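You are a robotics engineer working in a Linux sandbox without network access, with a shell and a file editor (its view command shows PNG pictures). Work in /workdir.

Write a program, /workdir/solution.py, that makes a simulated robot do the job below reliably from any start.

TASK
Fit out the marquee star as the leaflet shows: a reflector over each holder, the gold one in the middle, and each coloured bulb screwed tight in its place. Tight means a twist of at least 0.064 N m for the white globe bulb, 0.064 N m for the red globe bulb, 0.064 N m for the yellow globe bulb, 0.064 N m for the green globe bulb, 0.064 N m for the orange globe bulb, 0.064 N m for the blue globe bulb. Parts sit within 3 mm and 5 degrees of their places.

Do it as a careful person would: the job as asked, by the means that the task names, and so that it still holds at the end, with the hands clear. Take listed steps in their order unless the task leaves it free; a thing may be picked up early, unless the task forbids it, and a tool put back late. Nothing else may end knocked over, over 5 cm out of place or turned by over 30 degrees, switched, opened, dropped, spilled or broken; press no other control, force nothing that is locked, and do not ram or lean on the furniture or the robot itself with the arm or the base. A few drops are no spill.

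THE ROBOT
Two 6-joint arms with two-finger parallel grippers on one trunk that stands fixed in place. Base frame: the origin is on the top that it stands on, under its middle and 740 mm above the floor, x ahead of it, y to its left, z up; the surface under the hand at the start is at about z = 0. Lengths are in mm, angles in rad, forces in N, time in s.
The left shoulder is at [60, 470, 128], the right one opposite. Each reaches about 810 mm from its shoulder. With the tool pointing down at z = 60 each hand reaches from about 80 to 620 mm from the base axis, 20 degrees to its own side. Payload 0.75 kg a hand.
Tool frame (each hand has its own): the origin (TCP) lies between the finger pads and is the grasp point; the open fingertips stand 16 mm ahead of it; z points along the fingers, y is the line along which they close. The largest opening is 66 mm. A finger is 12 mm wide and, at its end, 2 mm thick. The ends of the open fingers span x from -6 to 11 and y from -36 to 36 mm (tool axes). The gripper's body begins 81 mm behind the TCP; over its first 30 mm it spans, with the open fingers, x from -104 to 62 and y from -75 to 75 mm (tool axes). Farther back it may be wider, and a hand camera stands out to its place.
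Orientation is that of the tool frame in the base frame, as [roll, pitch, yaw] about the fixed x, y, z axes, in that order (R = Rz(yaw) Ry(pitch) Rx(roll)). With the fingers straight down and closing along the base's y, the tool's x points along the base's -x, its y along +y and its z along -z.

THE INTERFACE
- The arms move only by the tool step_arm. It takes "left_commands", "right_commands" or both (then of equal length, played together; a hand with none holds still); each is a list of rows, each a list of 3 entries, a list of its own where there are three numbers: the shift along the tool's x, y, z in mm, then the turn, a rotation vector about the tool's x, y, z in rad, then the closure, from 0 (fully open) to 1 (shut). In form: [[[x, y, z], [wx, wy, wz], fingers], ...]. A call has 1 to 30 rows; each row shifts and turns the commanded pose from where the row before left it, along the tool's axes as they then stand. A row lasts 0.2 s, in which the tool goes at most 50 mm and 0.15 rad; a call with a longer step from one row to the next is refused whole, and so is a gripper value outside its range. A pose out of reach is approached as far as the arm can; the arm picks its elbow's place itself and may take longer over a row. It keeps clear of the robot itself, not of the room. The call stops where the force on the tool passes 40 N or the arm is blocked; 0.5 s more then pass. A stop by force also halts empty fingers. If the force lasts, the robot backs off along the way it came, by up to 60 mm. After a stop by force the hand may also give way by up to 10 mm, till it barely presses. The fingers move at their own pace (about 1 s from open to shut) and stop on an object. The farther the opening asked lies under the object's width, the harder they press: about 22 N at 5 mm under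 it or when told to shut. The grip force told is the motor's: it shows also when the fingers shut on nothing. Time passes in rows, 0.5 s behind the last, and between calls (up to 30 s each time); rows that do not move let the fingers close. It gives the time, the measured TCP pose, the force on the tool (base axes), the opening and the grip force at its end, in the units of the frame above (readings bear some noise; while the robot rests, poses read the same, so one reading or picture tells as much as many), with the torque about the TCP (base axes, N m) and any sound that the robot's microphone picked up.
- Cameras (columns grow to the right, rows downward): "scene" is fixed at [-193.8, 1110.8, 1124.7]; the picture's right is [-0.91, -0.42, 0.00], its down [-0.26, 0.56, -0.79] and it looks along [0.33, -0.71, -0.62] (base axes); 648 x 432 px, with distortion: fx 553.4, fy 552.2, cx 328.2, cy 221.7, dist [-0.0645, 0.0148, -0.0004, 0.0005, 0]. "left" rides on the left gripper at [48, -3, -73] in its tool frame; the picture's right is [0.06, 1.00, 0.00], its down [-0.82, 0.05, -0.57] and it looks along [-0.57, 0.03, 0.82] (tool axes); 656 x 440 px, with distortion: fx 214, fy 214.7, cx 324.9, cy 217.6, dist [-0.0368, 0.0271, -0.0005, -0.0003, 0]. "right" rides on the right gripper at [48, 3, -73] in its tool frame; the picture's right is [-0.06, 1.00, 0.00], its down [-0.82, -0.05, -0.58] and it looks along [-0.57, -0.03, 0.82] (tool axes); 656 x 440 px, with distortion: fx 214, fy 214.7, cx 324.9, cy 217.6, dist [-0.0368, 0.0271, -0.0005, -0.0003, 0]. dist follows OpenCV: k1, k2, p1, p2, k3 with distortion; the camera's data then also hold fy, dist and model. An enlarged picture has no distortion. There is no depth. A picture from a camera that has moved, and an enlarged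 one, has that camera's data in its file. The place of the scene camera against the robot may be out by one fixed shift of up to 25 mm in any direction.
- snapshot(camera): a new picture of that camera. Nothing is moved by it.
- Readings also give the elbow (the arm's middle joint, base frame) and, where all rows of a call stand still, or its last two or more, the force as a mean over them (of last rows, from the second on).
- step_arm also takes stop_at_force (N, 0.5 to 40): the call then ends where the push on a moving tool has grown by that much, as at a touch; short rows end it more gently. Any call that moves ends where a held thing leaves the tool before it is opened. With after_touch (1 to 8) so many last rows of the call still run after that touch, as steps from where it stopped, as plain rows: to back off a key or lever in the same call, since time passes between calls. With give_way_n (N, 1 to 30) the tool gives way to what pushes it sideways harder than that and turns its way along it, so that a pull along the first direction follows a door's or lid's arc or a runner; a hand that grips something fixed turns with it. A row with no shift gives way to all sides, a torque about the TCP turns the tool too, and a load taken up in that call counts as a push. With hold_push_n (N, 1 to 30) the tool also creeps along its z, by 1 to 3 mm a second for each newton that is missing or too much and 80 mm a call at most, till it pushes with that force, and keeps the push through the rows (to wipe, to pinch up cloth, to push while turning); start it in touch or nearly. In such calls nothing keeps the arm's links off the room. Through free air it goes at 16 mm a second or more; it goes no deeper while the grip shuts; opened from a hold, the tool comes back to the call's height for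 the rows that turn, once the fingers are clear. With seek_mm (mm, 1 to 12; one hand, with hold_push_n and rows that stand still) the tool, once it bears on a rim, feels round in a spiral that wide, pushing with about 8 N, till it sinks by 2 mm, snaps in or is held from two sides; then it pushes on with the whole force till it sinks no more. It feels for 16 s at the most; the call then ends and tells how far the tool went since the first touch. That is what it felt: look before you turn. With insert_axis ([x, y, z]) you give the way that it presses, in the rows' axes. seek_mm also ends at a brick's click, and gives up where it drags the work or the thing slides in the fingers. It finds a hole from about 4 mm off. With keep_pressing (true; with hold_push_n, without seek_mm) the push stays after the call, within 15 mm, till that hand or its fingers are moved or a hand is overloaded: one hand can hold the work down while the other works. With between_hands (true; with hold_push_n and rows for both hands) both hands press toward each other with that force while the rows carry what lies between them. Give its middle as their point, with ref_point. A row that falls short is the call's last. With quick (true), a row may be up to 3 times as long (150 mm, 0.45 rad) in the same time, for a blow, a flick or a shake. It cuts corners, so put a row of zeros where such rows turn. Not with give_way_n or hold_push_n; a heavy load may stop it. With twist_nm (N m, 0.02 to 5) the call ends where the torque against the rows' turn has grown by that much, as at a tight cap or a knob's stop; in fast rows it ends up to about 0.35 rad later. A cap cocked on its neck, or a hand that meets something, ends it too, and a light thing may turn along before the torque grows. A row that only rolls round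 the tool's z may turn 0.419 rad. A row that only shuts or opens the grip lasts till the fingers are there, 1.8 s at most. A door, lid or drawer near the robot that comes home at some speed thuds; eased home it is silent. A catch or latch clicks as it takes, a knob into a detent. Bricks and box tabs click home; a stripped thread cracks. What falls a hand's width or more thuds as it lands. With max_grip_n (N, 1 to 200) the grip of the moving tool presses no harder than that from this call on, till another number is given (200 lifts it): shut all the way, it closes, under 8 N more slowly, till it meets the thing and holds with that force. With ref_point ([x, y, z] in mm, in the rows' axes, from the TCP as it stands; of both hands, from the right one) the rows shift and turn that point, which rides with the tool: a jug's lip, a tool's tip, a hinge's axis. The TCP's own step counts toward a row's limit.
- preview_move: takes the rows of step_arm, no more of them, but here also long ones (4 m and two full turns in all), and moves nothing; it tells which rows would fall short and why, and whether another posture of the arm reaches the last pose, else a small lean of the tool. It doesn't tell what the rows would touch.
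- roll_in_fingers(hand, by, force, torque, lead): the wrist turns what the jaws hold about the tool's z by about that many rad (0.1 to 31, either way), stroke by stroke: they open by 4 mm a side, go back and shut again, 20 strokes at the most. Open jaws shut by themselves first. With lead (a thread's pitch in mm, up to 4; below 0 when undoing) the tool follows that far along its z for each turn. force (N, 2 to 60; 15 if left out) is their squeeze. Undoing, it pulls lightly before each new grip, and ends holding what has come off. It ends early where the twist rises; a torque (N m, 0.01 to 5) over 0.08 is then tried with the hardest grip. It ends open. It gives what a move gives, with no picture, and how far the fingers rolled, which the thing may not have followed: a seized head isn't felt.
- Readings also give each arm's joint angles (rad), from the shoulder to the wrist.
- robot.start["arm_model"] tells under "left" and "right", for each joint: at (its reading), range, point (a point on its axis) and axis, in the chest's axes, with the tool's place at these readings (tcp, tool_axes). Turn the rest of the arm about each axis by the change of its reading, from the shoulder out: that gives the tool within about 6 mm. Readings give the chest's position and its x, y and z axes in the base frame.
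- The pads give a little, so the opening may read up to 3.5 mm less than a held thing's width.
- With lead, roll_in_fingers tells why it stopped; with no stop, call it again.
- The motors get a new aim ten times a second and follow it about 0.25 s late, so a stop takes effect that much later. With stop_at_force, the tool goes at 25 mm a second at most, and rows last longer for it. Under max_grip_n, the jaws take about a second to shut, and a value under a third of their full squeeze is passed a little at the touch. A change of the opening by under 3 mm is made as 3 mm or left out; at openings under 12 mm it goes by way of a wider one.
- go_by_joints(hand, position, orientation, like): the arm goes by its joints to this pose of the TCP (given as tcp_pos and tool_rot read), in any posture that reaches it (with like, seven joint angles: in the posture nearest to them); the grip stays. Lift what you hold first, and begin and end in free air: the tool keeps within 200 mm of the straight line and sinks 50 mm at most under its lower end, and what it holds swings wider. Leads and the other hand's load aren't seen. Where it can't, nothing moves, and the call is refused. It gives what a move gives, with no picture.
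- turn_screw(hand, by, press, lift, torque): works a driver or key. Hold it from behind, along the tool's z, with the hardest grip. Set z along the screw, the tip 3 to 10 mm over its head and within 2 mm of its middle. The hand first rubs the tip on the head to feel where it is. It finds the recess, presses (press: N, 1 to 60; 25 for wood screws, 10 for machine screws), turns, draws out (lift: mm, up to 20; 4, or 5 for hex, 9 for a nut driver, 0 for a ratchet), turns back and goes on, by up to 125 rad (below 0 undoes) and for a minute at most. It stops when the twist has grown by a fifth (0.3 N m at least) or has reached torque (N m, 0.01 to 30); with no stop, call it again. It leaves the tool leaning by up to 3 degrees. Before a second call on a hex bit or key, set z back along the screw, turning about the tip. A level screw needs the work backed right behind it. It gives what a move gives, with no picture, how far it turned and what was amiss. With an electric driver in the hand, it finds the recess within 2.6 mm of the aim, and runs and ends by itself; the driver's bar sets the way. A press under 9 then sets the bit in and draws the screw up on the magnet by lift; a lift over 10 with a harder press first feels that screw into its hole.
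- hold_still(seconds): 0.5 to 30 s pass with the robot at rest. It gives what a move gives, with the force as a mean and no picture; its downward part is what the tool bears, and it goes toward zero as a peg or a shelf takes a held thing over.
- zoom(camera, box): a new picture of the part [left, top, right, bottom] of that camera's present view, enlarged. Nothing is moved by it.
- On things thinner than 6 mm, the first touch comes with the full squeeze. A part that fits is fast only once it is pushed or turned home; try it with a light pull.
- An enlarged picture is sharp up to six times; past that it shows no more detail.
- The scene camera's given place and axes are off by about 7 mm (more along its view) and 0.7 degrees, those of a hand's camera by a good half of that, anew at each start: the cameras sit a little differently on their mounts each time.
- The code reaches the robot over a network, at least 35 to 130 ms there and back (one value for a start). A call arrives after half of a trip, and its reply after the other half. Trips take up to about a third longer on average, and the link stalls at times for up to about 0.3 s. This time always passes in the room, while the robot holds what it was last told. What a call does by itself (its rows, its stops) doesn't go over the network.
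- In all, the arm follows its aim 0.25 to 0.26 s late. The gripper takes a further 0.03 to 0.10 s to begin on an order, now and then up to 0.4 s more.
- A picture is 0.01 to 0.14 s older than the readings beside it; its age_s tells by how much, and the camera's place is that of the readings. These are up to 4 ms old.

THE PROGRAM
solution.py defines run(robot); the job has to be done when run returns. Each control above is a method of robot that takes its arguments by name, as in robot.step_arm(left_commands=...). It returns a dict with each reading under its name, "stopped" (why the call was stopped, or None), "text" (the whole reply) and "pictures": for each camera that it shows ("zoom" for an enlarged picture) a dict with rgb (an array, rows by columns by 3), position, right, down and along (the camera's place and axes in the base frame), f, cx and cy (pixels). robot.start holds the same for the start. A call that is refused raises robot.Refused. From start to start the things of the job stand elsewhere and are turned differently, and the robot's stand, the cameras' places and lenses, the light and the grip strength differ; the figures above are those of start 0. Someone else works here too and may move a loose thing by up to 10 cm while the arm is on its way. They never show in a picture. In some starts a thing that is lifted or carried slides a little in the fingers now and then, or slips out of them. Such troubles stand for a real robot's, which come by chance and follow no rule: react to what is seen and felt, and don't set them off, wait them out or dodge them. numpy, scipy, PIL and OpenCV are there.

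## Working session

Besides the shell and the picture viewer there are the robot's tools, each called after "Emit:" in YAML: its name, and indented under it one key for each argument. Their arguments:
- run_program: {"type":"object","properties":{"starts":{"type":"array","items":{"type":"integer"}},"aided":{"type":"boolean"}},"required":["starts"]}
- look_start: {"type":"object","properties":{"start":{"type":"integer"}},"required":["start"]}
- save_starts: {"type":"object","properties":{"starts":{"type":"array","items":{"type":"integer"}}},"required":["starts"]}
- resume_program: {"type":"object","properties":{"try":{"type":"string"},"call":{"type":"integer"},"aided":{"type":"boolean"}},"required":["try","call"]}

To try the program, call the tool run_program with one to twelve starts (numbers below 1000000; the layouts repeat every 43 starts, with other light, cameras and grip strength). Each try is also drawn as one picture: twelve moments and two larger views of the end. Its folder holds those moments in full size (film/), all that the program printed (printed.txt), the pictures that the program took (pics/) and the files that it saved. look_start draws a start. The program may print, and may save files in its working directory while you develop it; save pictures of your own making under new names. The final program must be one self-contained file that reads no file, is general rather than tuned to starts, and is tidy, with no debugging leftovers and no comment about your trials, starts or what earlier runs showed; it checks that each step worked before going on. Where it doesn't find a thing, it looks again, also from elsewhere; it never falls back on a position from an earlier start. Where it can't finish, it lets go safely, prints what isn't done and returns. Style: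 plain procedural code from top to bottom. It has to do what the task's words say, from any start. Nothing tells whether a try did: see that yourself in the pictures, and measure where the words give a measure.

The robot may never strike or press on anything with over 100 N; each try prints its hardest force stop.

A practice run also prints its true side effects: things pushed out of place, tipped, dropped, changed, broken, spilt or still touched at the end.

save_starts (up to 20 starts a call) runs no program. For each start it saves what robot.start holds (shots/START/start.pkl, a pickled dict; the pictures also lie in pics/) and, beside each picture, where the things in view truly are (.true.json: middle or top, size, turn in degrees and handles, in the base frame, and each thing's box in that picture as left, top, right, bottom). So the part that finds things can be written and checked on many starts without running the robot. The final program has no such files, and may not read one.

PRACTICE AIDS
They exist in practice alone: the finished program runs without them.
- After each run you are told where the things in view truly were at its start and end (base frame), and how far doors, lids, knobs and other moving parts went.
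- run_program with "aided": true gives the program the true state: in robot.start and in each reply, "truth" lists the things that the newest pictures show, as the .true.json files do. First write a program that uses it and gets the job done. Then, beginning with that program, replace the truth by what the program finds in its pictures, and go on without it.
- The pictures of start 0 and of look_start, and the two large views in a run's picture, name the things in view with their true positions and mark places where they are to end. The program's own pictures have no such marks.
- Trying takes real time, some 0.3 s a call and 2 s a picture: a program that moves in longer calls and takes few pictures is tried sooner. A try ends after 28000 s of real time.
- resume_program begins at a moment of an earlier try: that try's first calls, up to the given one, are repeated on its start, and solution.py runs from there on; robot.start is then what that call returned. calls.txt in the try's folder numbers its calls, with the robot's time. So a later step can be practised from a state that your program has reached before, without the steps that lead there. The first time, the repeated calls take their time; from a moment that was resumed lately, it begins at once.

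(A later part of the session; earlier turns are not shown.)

View /workdir/pics/m.png

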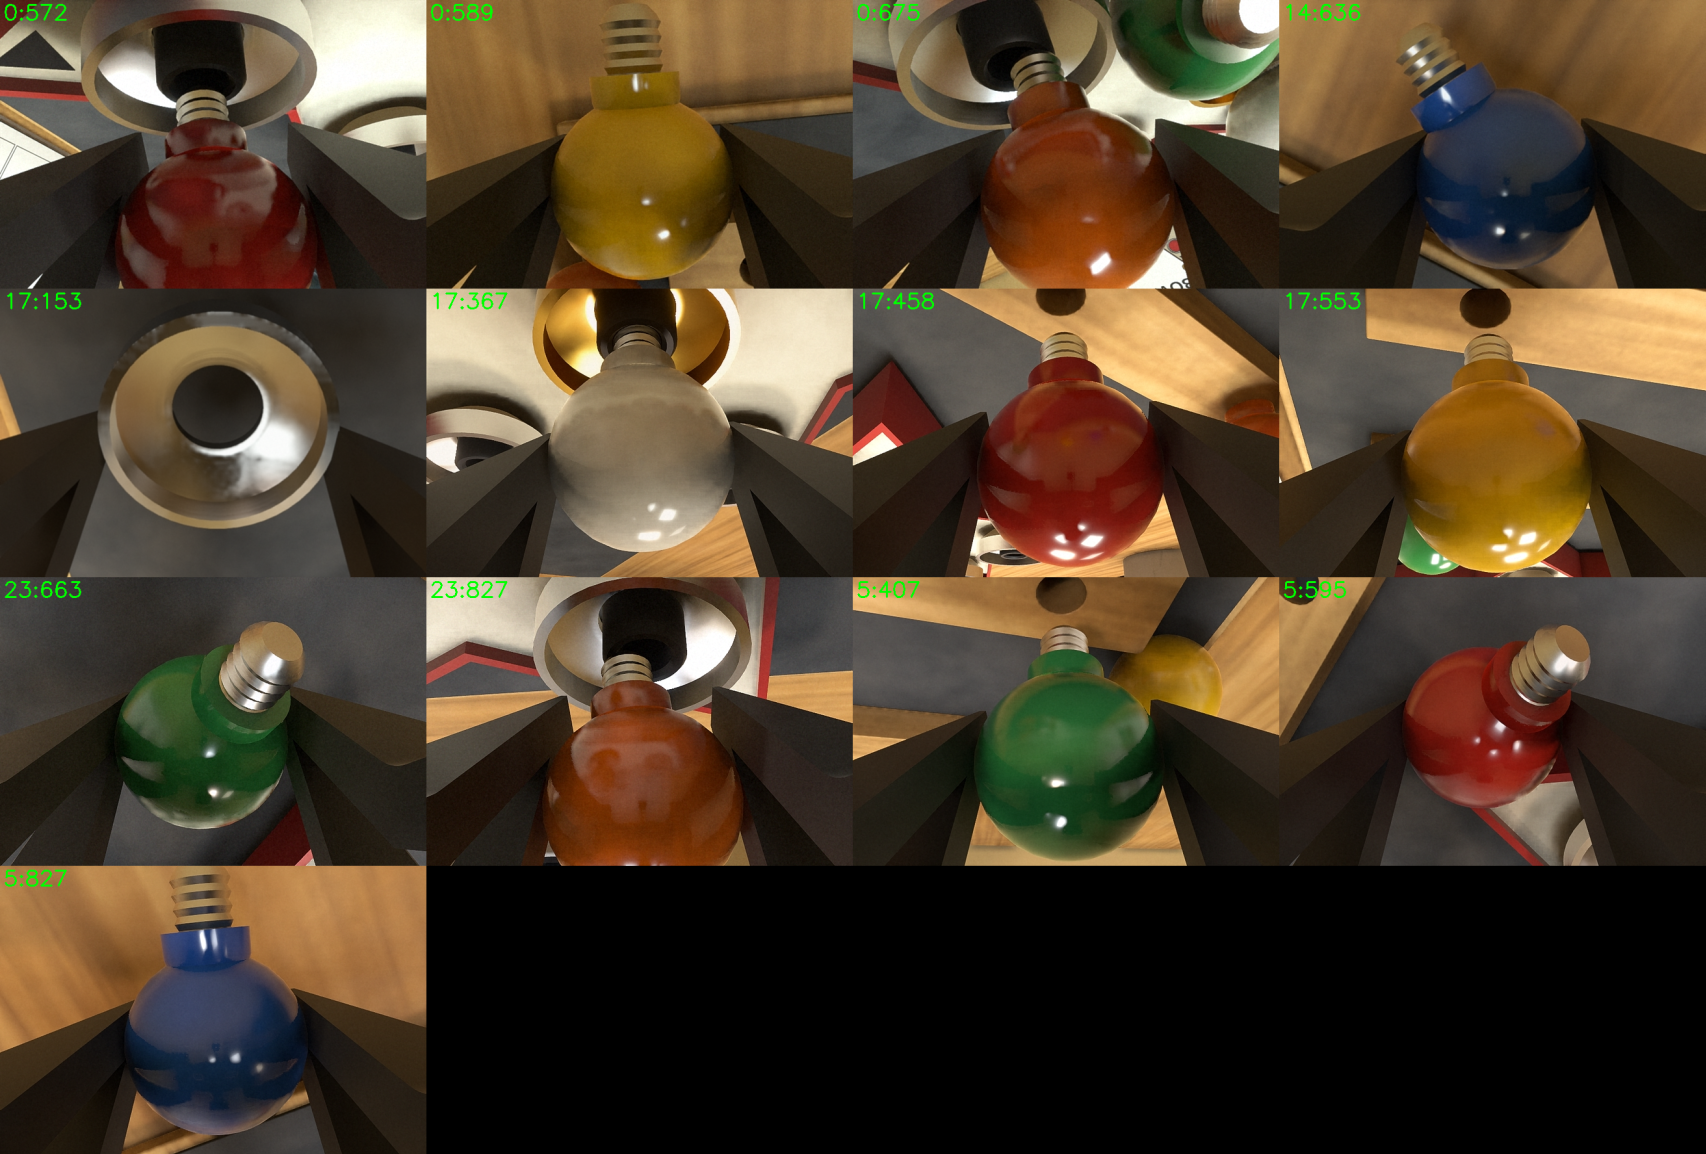

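```bash
cd /workdir; wc -l src/*.py; cat src/a_geometry.py
```

```text
  338 src/a_geometry.py
  365 src/b_camera.py
  222 src/c_things.py
  163 src/d_paths.py
  169 src/e_search.py
  302 src/f_handling.py
  210 src/g_bulbs.py
   72 src/h_main.py
 1841 total
import cv2
import numpy as np
from scipy import ndimage
from scipy.spatial.transform import Rotation

HANDS = ('left', 'right')
X, Y, Z = np.eye(3)
DEG = np.pi / 180
FIFTH = 72 * DEG


def require(condition, trouble):
    if not condition:
        raise RuntimeError(trouble)


# ---------------------------------------------------------------- geometry

def frame(position=(0, 0, 0), rotvec=(0, 0, 0)):
    pose = np.eye(4)
    pose[:3, :3] = cv2.Rodrigues(np.array(rotvec, float))[0]
    pose[:3, 3] = position
    return pose


def turn(axis, angle):
    return frame(rotvec=axis * angle)


def inverse(pose):
    return np.linalg.inv(pose)


def carry(pose, points):
    return np.asarray(points) @ pose[:3, :3].T + pose[:3, 3]


def rotvec_of(pose):
    return Rotation.from_matrix(pose[:3, :3]).as_rotvec()


def norm(vectors):
    return np.linalg.norm(vectors, axis=-1)


def unit(vectors):
    return vectors / (norm(vectors)[..., None] + 1e-12)


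def heading(angle):
    return np.stack([np.cos(angle), np.sin(angle), np.zeros_like(angle)], -1)


def angle_between(a, b):
    return np.arccos(np.clip(unit(a) @ unit(b), -1, 1))


def tilt_of(pose):
    return angle_between(pose[:3, 2], Z)


def raised(pose, height):
    return frame(Z * height) @ pose


def swing(a, b):
    """The shortest turn that takes direction a to direction b."""
    return turn(unit(np.cross(a, b)), angle_between(a, b))


def tool_pose(position, yaw=0.0, lean=0.0):
    """Fingers down; with lean > 0 they point toward the heading yaw and the camera dips."""
    return frame(position, Z * yaw) @ turn(Y, np.pi - lean)


def lines(starts, ends, count, margin=0.06):
    share = np.linspace(margin, 1 - margin, count)[:, None]
    return starts[:, None] * (1 - share) + ends[:, None] * share


# ---------------------------------------------------------------- the arms

SHOULDER = {'left': np.array([60, 470, 127.8]), 'right': np.array([60, -470, 127.8])}
UPPER_ARM, FOREARM, HAND_LENGTH = 305.87, 300.0, 199.8
OPEN = 66.0
LOWEST = np.array([-2.6, -1.3, 0.4, -2.2, 0.25, -2.97])
HIGHEST = np.array([2.6, 1.35, 2.75, 2.2, 2.12, 2.97])

# The joints are soft: how far an aim has to lead its joint against friction, how far the joint
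# sags per N m of load, and by how much its resting place scatters (rad).
STICTION = np.array([2.5, 19.0, 7.5, 1.2, 3.2, 3.0]) * 1e-3
SAG = np.array([2.95, 1.6, 14.0, 7.0]) * 1e-3
SCATTER = np.array([1.3, 2.5, 3.0, 1.8, 2.2, 2.2]) * 1e-3

# One estimate holds all that the pictures correct. Per arm: joint offsets, droop under gravity,
# base shift, tool shift and turn, and joint slack, which holds only near the present posture.
# Then x, y and yaw of the star and of the board.
OFFSET, DROOP, BASE, TOOL, SLACK = slice(0, 6), slice(6, 10), slice(10, 13), slice(13, 19), slice(19, 25)
ARM = {'left': slice(0, 25), 'right': slice(25, 50)}
STAR, BOARD = slice(50, 53), slice(53, 56)
SLACK_SPREAD = np.array([0.12, 0.12, 0.15, 0.3, 0.3, 0.3]) * DEG
ARM_SPREAD = np.r_[np.full(6, 2.5 * DEG), np.array([0.4, 0.5, 1.0, 1.0]) * DEG, np.full(3, 1.5),
                   np.full(3, 1.0), np.full(3, 0.4 * DEG), SLACK_SPREAD]

belief = {}
arms = {}


def other_hand(hand):
    return HANDS[hand == 'left']


def links(hand, q):
    """Frames of the shoulder, the elbow, the wrist and the tool."""
    shoulder = frame(SHOULDER[hand], Z * q[0]) @ turn(Y, q[1])
    elbow = shoulder @ frame(Z * UPPER_ARM, Y * q[2])
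    wrist = elbow @ frame(Z * FOREARM, Z * q[3]) @ turn(Y, q[4])
    return shoulder, elbow, wrist, wrist @ frame(Z * HAND_LENGTH, Z * q[5])


def joints_of(hand, pose):
    wrist = pose[:3, 3] - HAND_LENGTH * pose[:3, 2] - SHOULDER[hand]
    bend = np.arccos(np.clip((wrist @ wrist - UPPER_ARM ** 2 - FOREARM ** 2) / (2 * UPPER_ARM * FOREARM), -1, 1))
    yaw = np.arctan2(wrist[1], wrist[0])
    pitch = (np.arctan2(np.hypot(wrist[0], wrist[1]), wrist[2])
             - np.arctan2(FOREARM * np.sin(bend), UPPER_ARM + FOREARM * np.cos(bend)))
    rest = (turn(Z, yaw) @ turn(Y, pitch + bend))[:3, :3].T @ pose[:3, :3]
    return np.array([yaw, pitch, bend, np.arctan2(rest[1, 2], rest[0, 2]), np.arccos(np.clip(rest[2, 2], -1, 1)),
                     np.arctan2(rest[2, 1], -rest[2, 0])])


def gravity_torques(hand, q):
    """Rough load (N m) on the shoulder, elbow, forearm roll and wrist pitch."""
    shoulder, elbow, wrist, tool = links(hand, q)
    weights = np.array([carry(shoulder, Z * 150), carry(elbow, Z * 150), carry(tool, [-10, 0, -120])])
    joints = ((shoulder, 1, 0), (elbow, 1, 1), (elbow, 2, 2), (wrist, 1, 2))
    return np.array([0.009 * np.cross(link[:3, axis], Z) @ (weights[first:] - link[:3, 3]).sum(0)
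                     for link, axis, first in joints])


def joint_errors(errors, torques):
    total = errors[OFFSET] + errors[SLACK]
    total[1:5] += errors[DROOP] * torques
    return total


def true_pose(hand, q=None, state=None, torques=None):
    """Where the tool really is at the joint readings q."""
    q = arms[hand]['q'] if q is None else q
    errors = (belief['mean'] if state is None else state)[ARM[hand]]
    torques = gravity_torques(hand, q) if torques is None else torques
    tool = links(hand, q + joint_errors(errors, torques))[3]
    return frame(errors[BASE]) @ tool @ frame(*errors[TOOL].reshape(2, 3))


def readings_for(hand, pose):
    """The joint readings at which the tool really is at this pose."""
    errors = belief['mean'][ARM[hand]]
    q = joints_of(hand, frame(-errors[BASE]) @ pose @ inverse(frame(*errors[TOOL].reshape(2, 3))))
    return q - joint_errors(errors, gravity_torques(hand, q - errors[OFFSET]))


def joint_room(q):
    """How far a posture is from the limits and the singular postures; negative beyond them."""
    return np.minimum(q - LOWEST, HIGHEST - q).min()


def read_pose(reply, hand):
    return frame(reply[hand + '_tcp_pos'], Rotation.from_euler('xyz', reply[hand + '_tool_rot']).as_rotvec())


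def note(reply):
    """Takes over the readings of a reply. What is known of the slack fades as an arm travels."""
    for hand in HANDS:
        arm = arms[hand]
        q = joints_of(hand, read_pose(reply, hand))
        kept = np.exp(-np.abs(q - arm.get('q', q)) @ [2, 2, 2, 1, 1, 0.5])
        fade = np.ones(len(belief['mean']))
        fade[ARM[hand]][SLACK] = kept
        fresh = np.zeros(len(fade))
        fresh[ARM[hand]][SLACK] = (1 - kept ** 2) * SLACK_SPREAD ** 2
        belief['mean'] = belief['mean'] * fade
        belief['cov'] = belief['cov'] * np.outer(fade, fade) + np.diag(fresh)
        arm.update(q=q, reply=reply, width=reply[hand + '_grip_width'])
    return reply


def sag_at(hand, q):
    return arms[hand]['drag'][:, 0] - np.r_[0, SAG * gravity_torques(hand, q), 0]


def forget_aim(hand):
    """After a call that moved the aim by itself, the aim is taken to be where the arm is."""
    arm = arms[hand]
    arm['drag'][:, 0] = 0
    arm['aim'] = arm['q'] + sag_at(hand, arm['q'])
    arm['drag_cov'][:, 0, 0] += STICTION ** 2


def anchor(robot, hand):
    """Sets the arm's aim to a known pose; only in free air."""
    arm = arms[hand]
    forget_aim(hand)
    pose = links(hand, arm['aim'])[3]
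    note(robot.go_by_joints(hand=hand, position=pose[:3, 3].tolist(), like=list(arm['reply'][hand + '_joint angles']),
                            orientation=Rotation.from_matrix(pose[:3, :3]).as_euler('xyz').tolist()))


def pieces(hand, a, b, step):
    """The way between two postures, cut so that no piece shifts or turns the tool by too much."""
    postures = np.linspace(a, b, 5)
    poses = [links(hand, q)[3] for q in postures]
    moves = [inverse(p) @ r for p, r in zip(poses, poses[1:])]
    count = max(max(norm(m[:3, 3]) / step, norm(rotvec_of(m)) * 320 / step) for m in moves) * 4
    return np.linspace(a, b, int(count) + 2)[1:]


def send(robot, hand, aims, **options):
    """Sends joint aims as rows; returns why the arm was stopped, or None."""
    arm = arms[hand]
    aims = [q for a, b in zip([arm['aim']] + aims, aims) for q in pieces(hand, a, b, 45)]
    poses = [links(hand, q)[3] for q in [arm['aim']] + aims]
    moves = [inverse(a) @ b for a, b in zip(poses, poses[1:])]
    rows = [[move[:3, 3].tolist(), rotvec_of(move).tolist(), arm['closure']] for move in moves]
    arm['aim'] = aims[-1]
    for first in range(0, len(rows), 30):
        reply = note(robot.step_arm(**{hand + '_commands': rows[first:first + 30]}, **options))
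        if reply['stopped']:
            forget_aim(hand)
            return reply['stopped']
    return None


def drive(robot, hand, postures, step=35, learn=True, **options):
    """Takes the joints through these readings, each aim leading its joint by what sag and friction take."""
    arm = arms[hand]
    band = arm['drag'][:, 1].copy()
    q, aims = arm['q'], []
    lead = np.clip(arm['aim'] - q - sag_at(hand, q), -band, band)
    for posture in postures:
        for goal in pieces(hand, q, posture, step):
            lead = np.clip(lead + (goal - q) * band * 1500, -band, band)
            aims.append(goal + sag_at(hand, goal) + lead)
            q = goal
    distance = np.abs(q - arm['q']).sum()
    stopped = send(robot, hand, aims, **options)
    if learn and not stopped:
        if np.abs(q - arm['q']).max() > 0.1:
            forget_aim(hand)
        else:
            learn_drag(arm, lead / band, q - arm['q'], distance)
    return stopped


def learn_drag(arm, sense, shortfall, distance):
    """A small Kalman filter per joint for its remaining sag and its friction."""
    for j in range(6):
        cov = arm['drag_cov'][j]
        cov += np.diag([2.0 * min(distance + 0.15, 1.0), 0.03]) * SCATTER[j] ** 2
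        if abs(sense[j]) > 0.99:
            seen = np.array([1, sense[j]])
            gain = cov @ seen / (seen @ cov @ seen + SCATTER[j] ** 2)
            arm['drag'][j] += gain * shortfall[j]
            arm['drag'][j, 1] = np.clip(arm['drag'][j, 1], 0.6 * STICTION[j], 1.5 * STICTION[j])
            cov -= np.outer(gain, seen @ cov)


def slide(robot, hand, goal, step=12, **options):
    """Moves the tool in a straight line."""
    start = true_pose(hand)
    move = inverse(start) @ goal
    count = int(max(norm(move[:3, 3]) / step, norm(rotvec_of(move)) / 0.1)) + 1
    poses = [start @ frame(move[:3, 3] * s, rotvec_of(move) * s) for s in np.arange(1, count + 1) / count]
    return drive(robot, hand, [readings_for(hand, pose) for pose in poses], **options)


def miss(hand, goal, point=(0, 0, 0)):
    return carry(goal, point) - carry(true_pose(hand), point)


def final_steps(hand, goal, point):
    """The turns of the shoulder and of the wrist that take a point of the tool to its goal, and what each shifts."""
    q, here = arms[hand]['q'], carry(true_pose(hand), point)
    joints = np.eye(6)[[1, 3, 4]]
    slopes = np.array([(carry(true_pose(hand, q + 1e-3 * joint), point) - here) * 1e3 for joint in joints])
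    amounts = np.linalg.solve(slopes.T, carry(goal, point) - here)
    return amounts[0] * joints[0], amounts[1:] @ joints[1:], amounts[1:] @ slopes[1:]


def steer(robot, hand, goal, point, within):
    """Nudges the wrist until the shoulder alone will take a point to its goal; the joints give in small jerks."""
    for _ in range(10):
        _, wrist, shift = final_steps(hand, goal, point)
        if norm(shift) < within:
            return True
        wrist[np.abs(wrist) < 0.4 * np.abs(wrist).max()] = 0
        if send(robot, hand, [arms[hand]['aim'] + wrist * 0.8]):
            break
    return False


def sink(robot, hand, goal, point):
    """Turns the shoulder alone, so that a point of the tool comes to the height of its goal."""
    return send(robot, hand, [arms[hand]['aim'] + final_steps(hand, goal, point)[0]])


def settle(robot, hand, goal, point, within):
    """Corrects the place of a point that rides with the tool; tells whether it is there."""
    for _ in range(4):
        error = miss(hand, goal, point)
        if norm(error[:2]) > 5 or error[2] > 2.5:
            slide(robot, hand, goal)
        elif error[2] < -2.5:
            sink(robot, hand, goal, point)
        elif steer(robot, hand, frame(-Z * error[2]) @ goal, point, within) and abs(miss(hand, goal, point)[2]) < 3.5:
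            return True
    return False


def set_grip(robot, hand, width, **options):
    arms[hand]['closure'] = float(np.clip(1 - width / OPEN, 0, 1))
    note(robot.step_arm(**{hand + '_commands': [[[0, 0, 0], [0, 0, 0], arms[hand]['closure']]]}, **options))
    return arms[hand]['width']


def wake_arms(robot):
    belief['mean'] = np.zeros(56)
    belief['cov'] = np.diag(np.r_[ARM_SPREAD, ARM_SPREAD, [500, 500, 1] * 2] ** 2)
    for hand in HANDS:
        side = 1 if hand == 'right' else -1
        lens = Rotation.from_euler('xyz', [-35.12, 0, 90 + 3.4 * side], degrees=True).as_rotvec()
        arms[hand] = {'closure': 0.0, 'held': None, 'mount': frame([48, 3 * side, -73], lens),
                      'drag': np.stack([np.zeros(6), STICTION], 1),
                      'drag_cov': np.array([np.eye(2) * 0.02 * s ** 2 for s in STICTION])}
    note(robot.start)
    for hand in HANDS:
        anchor(robot, hand)
        arms[hand]['drag_cov'][:, 0, 0] = SCATTER ** 2
```

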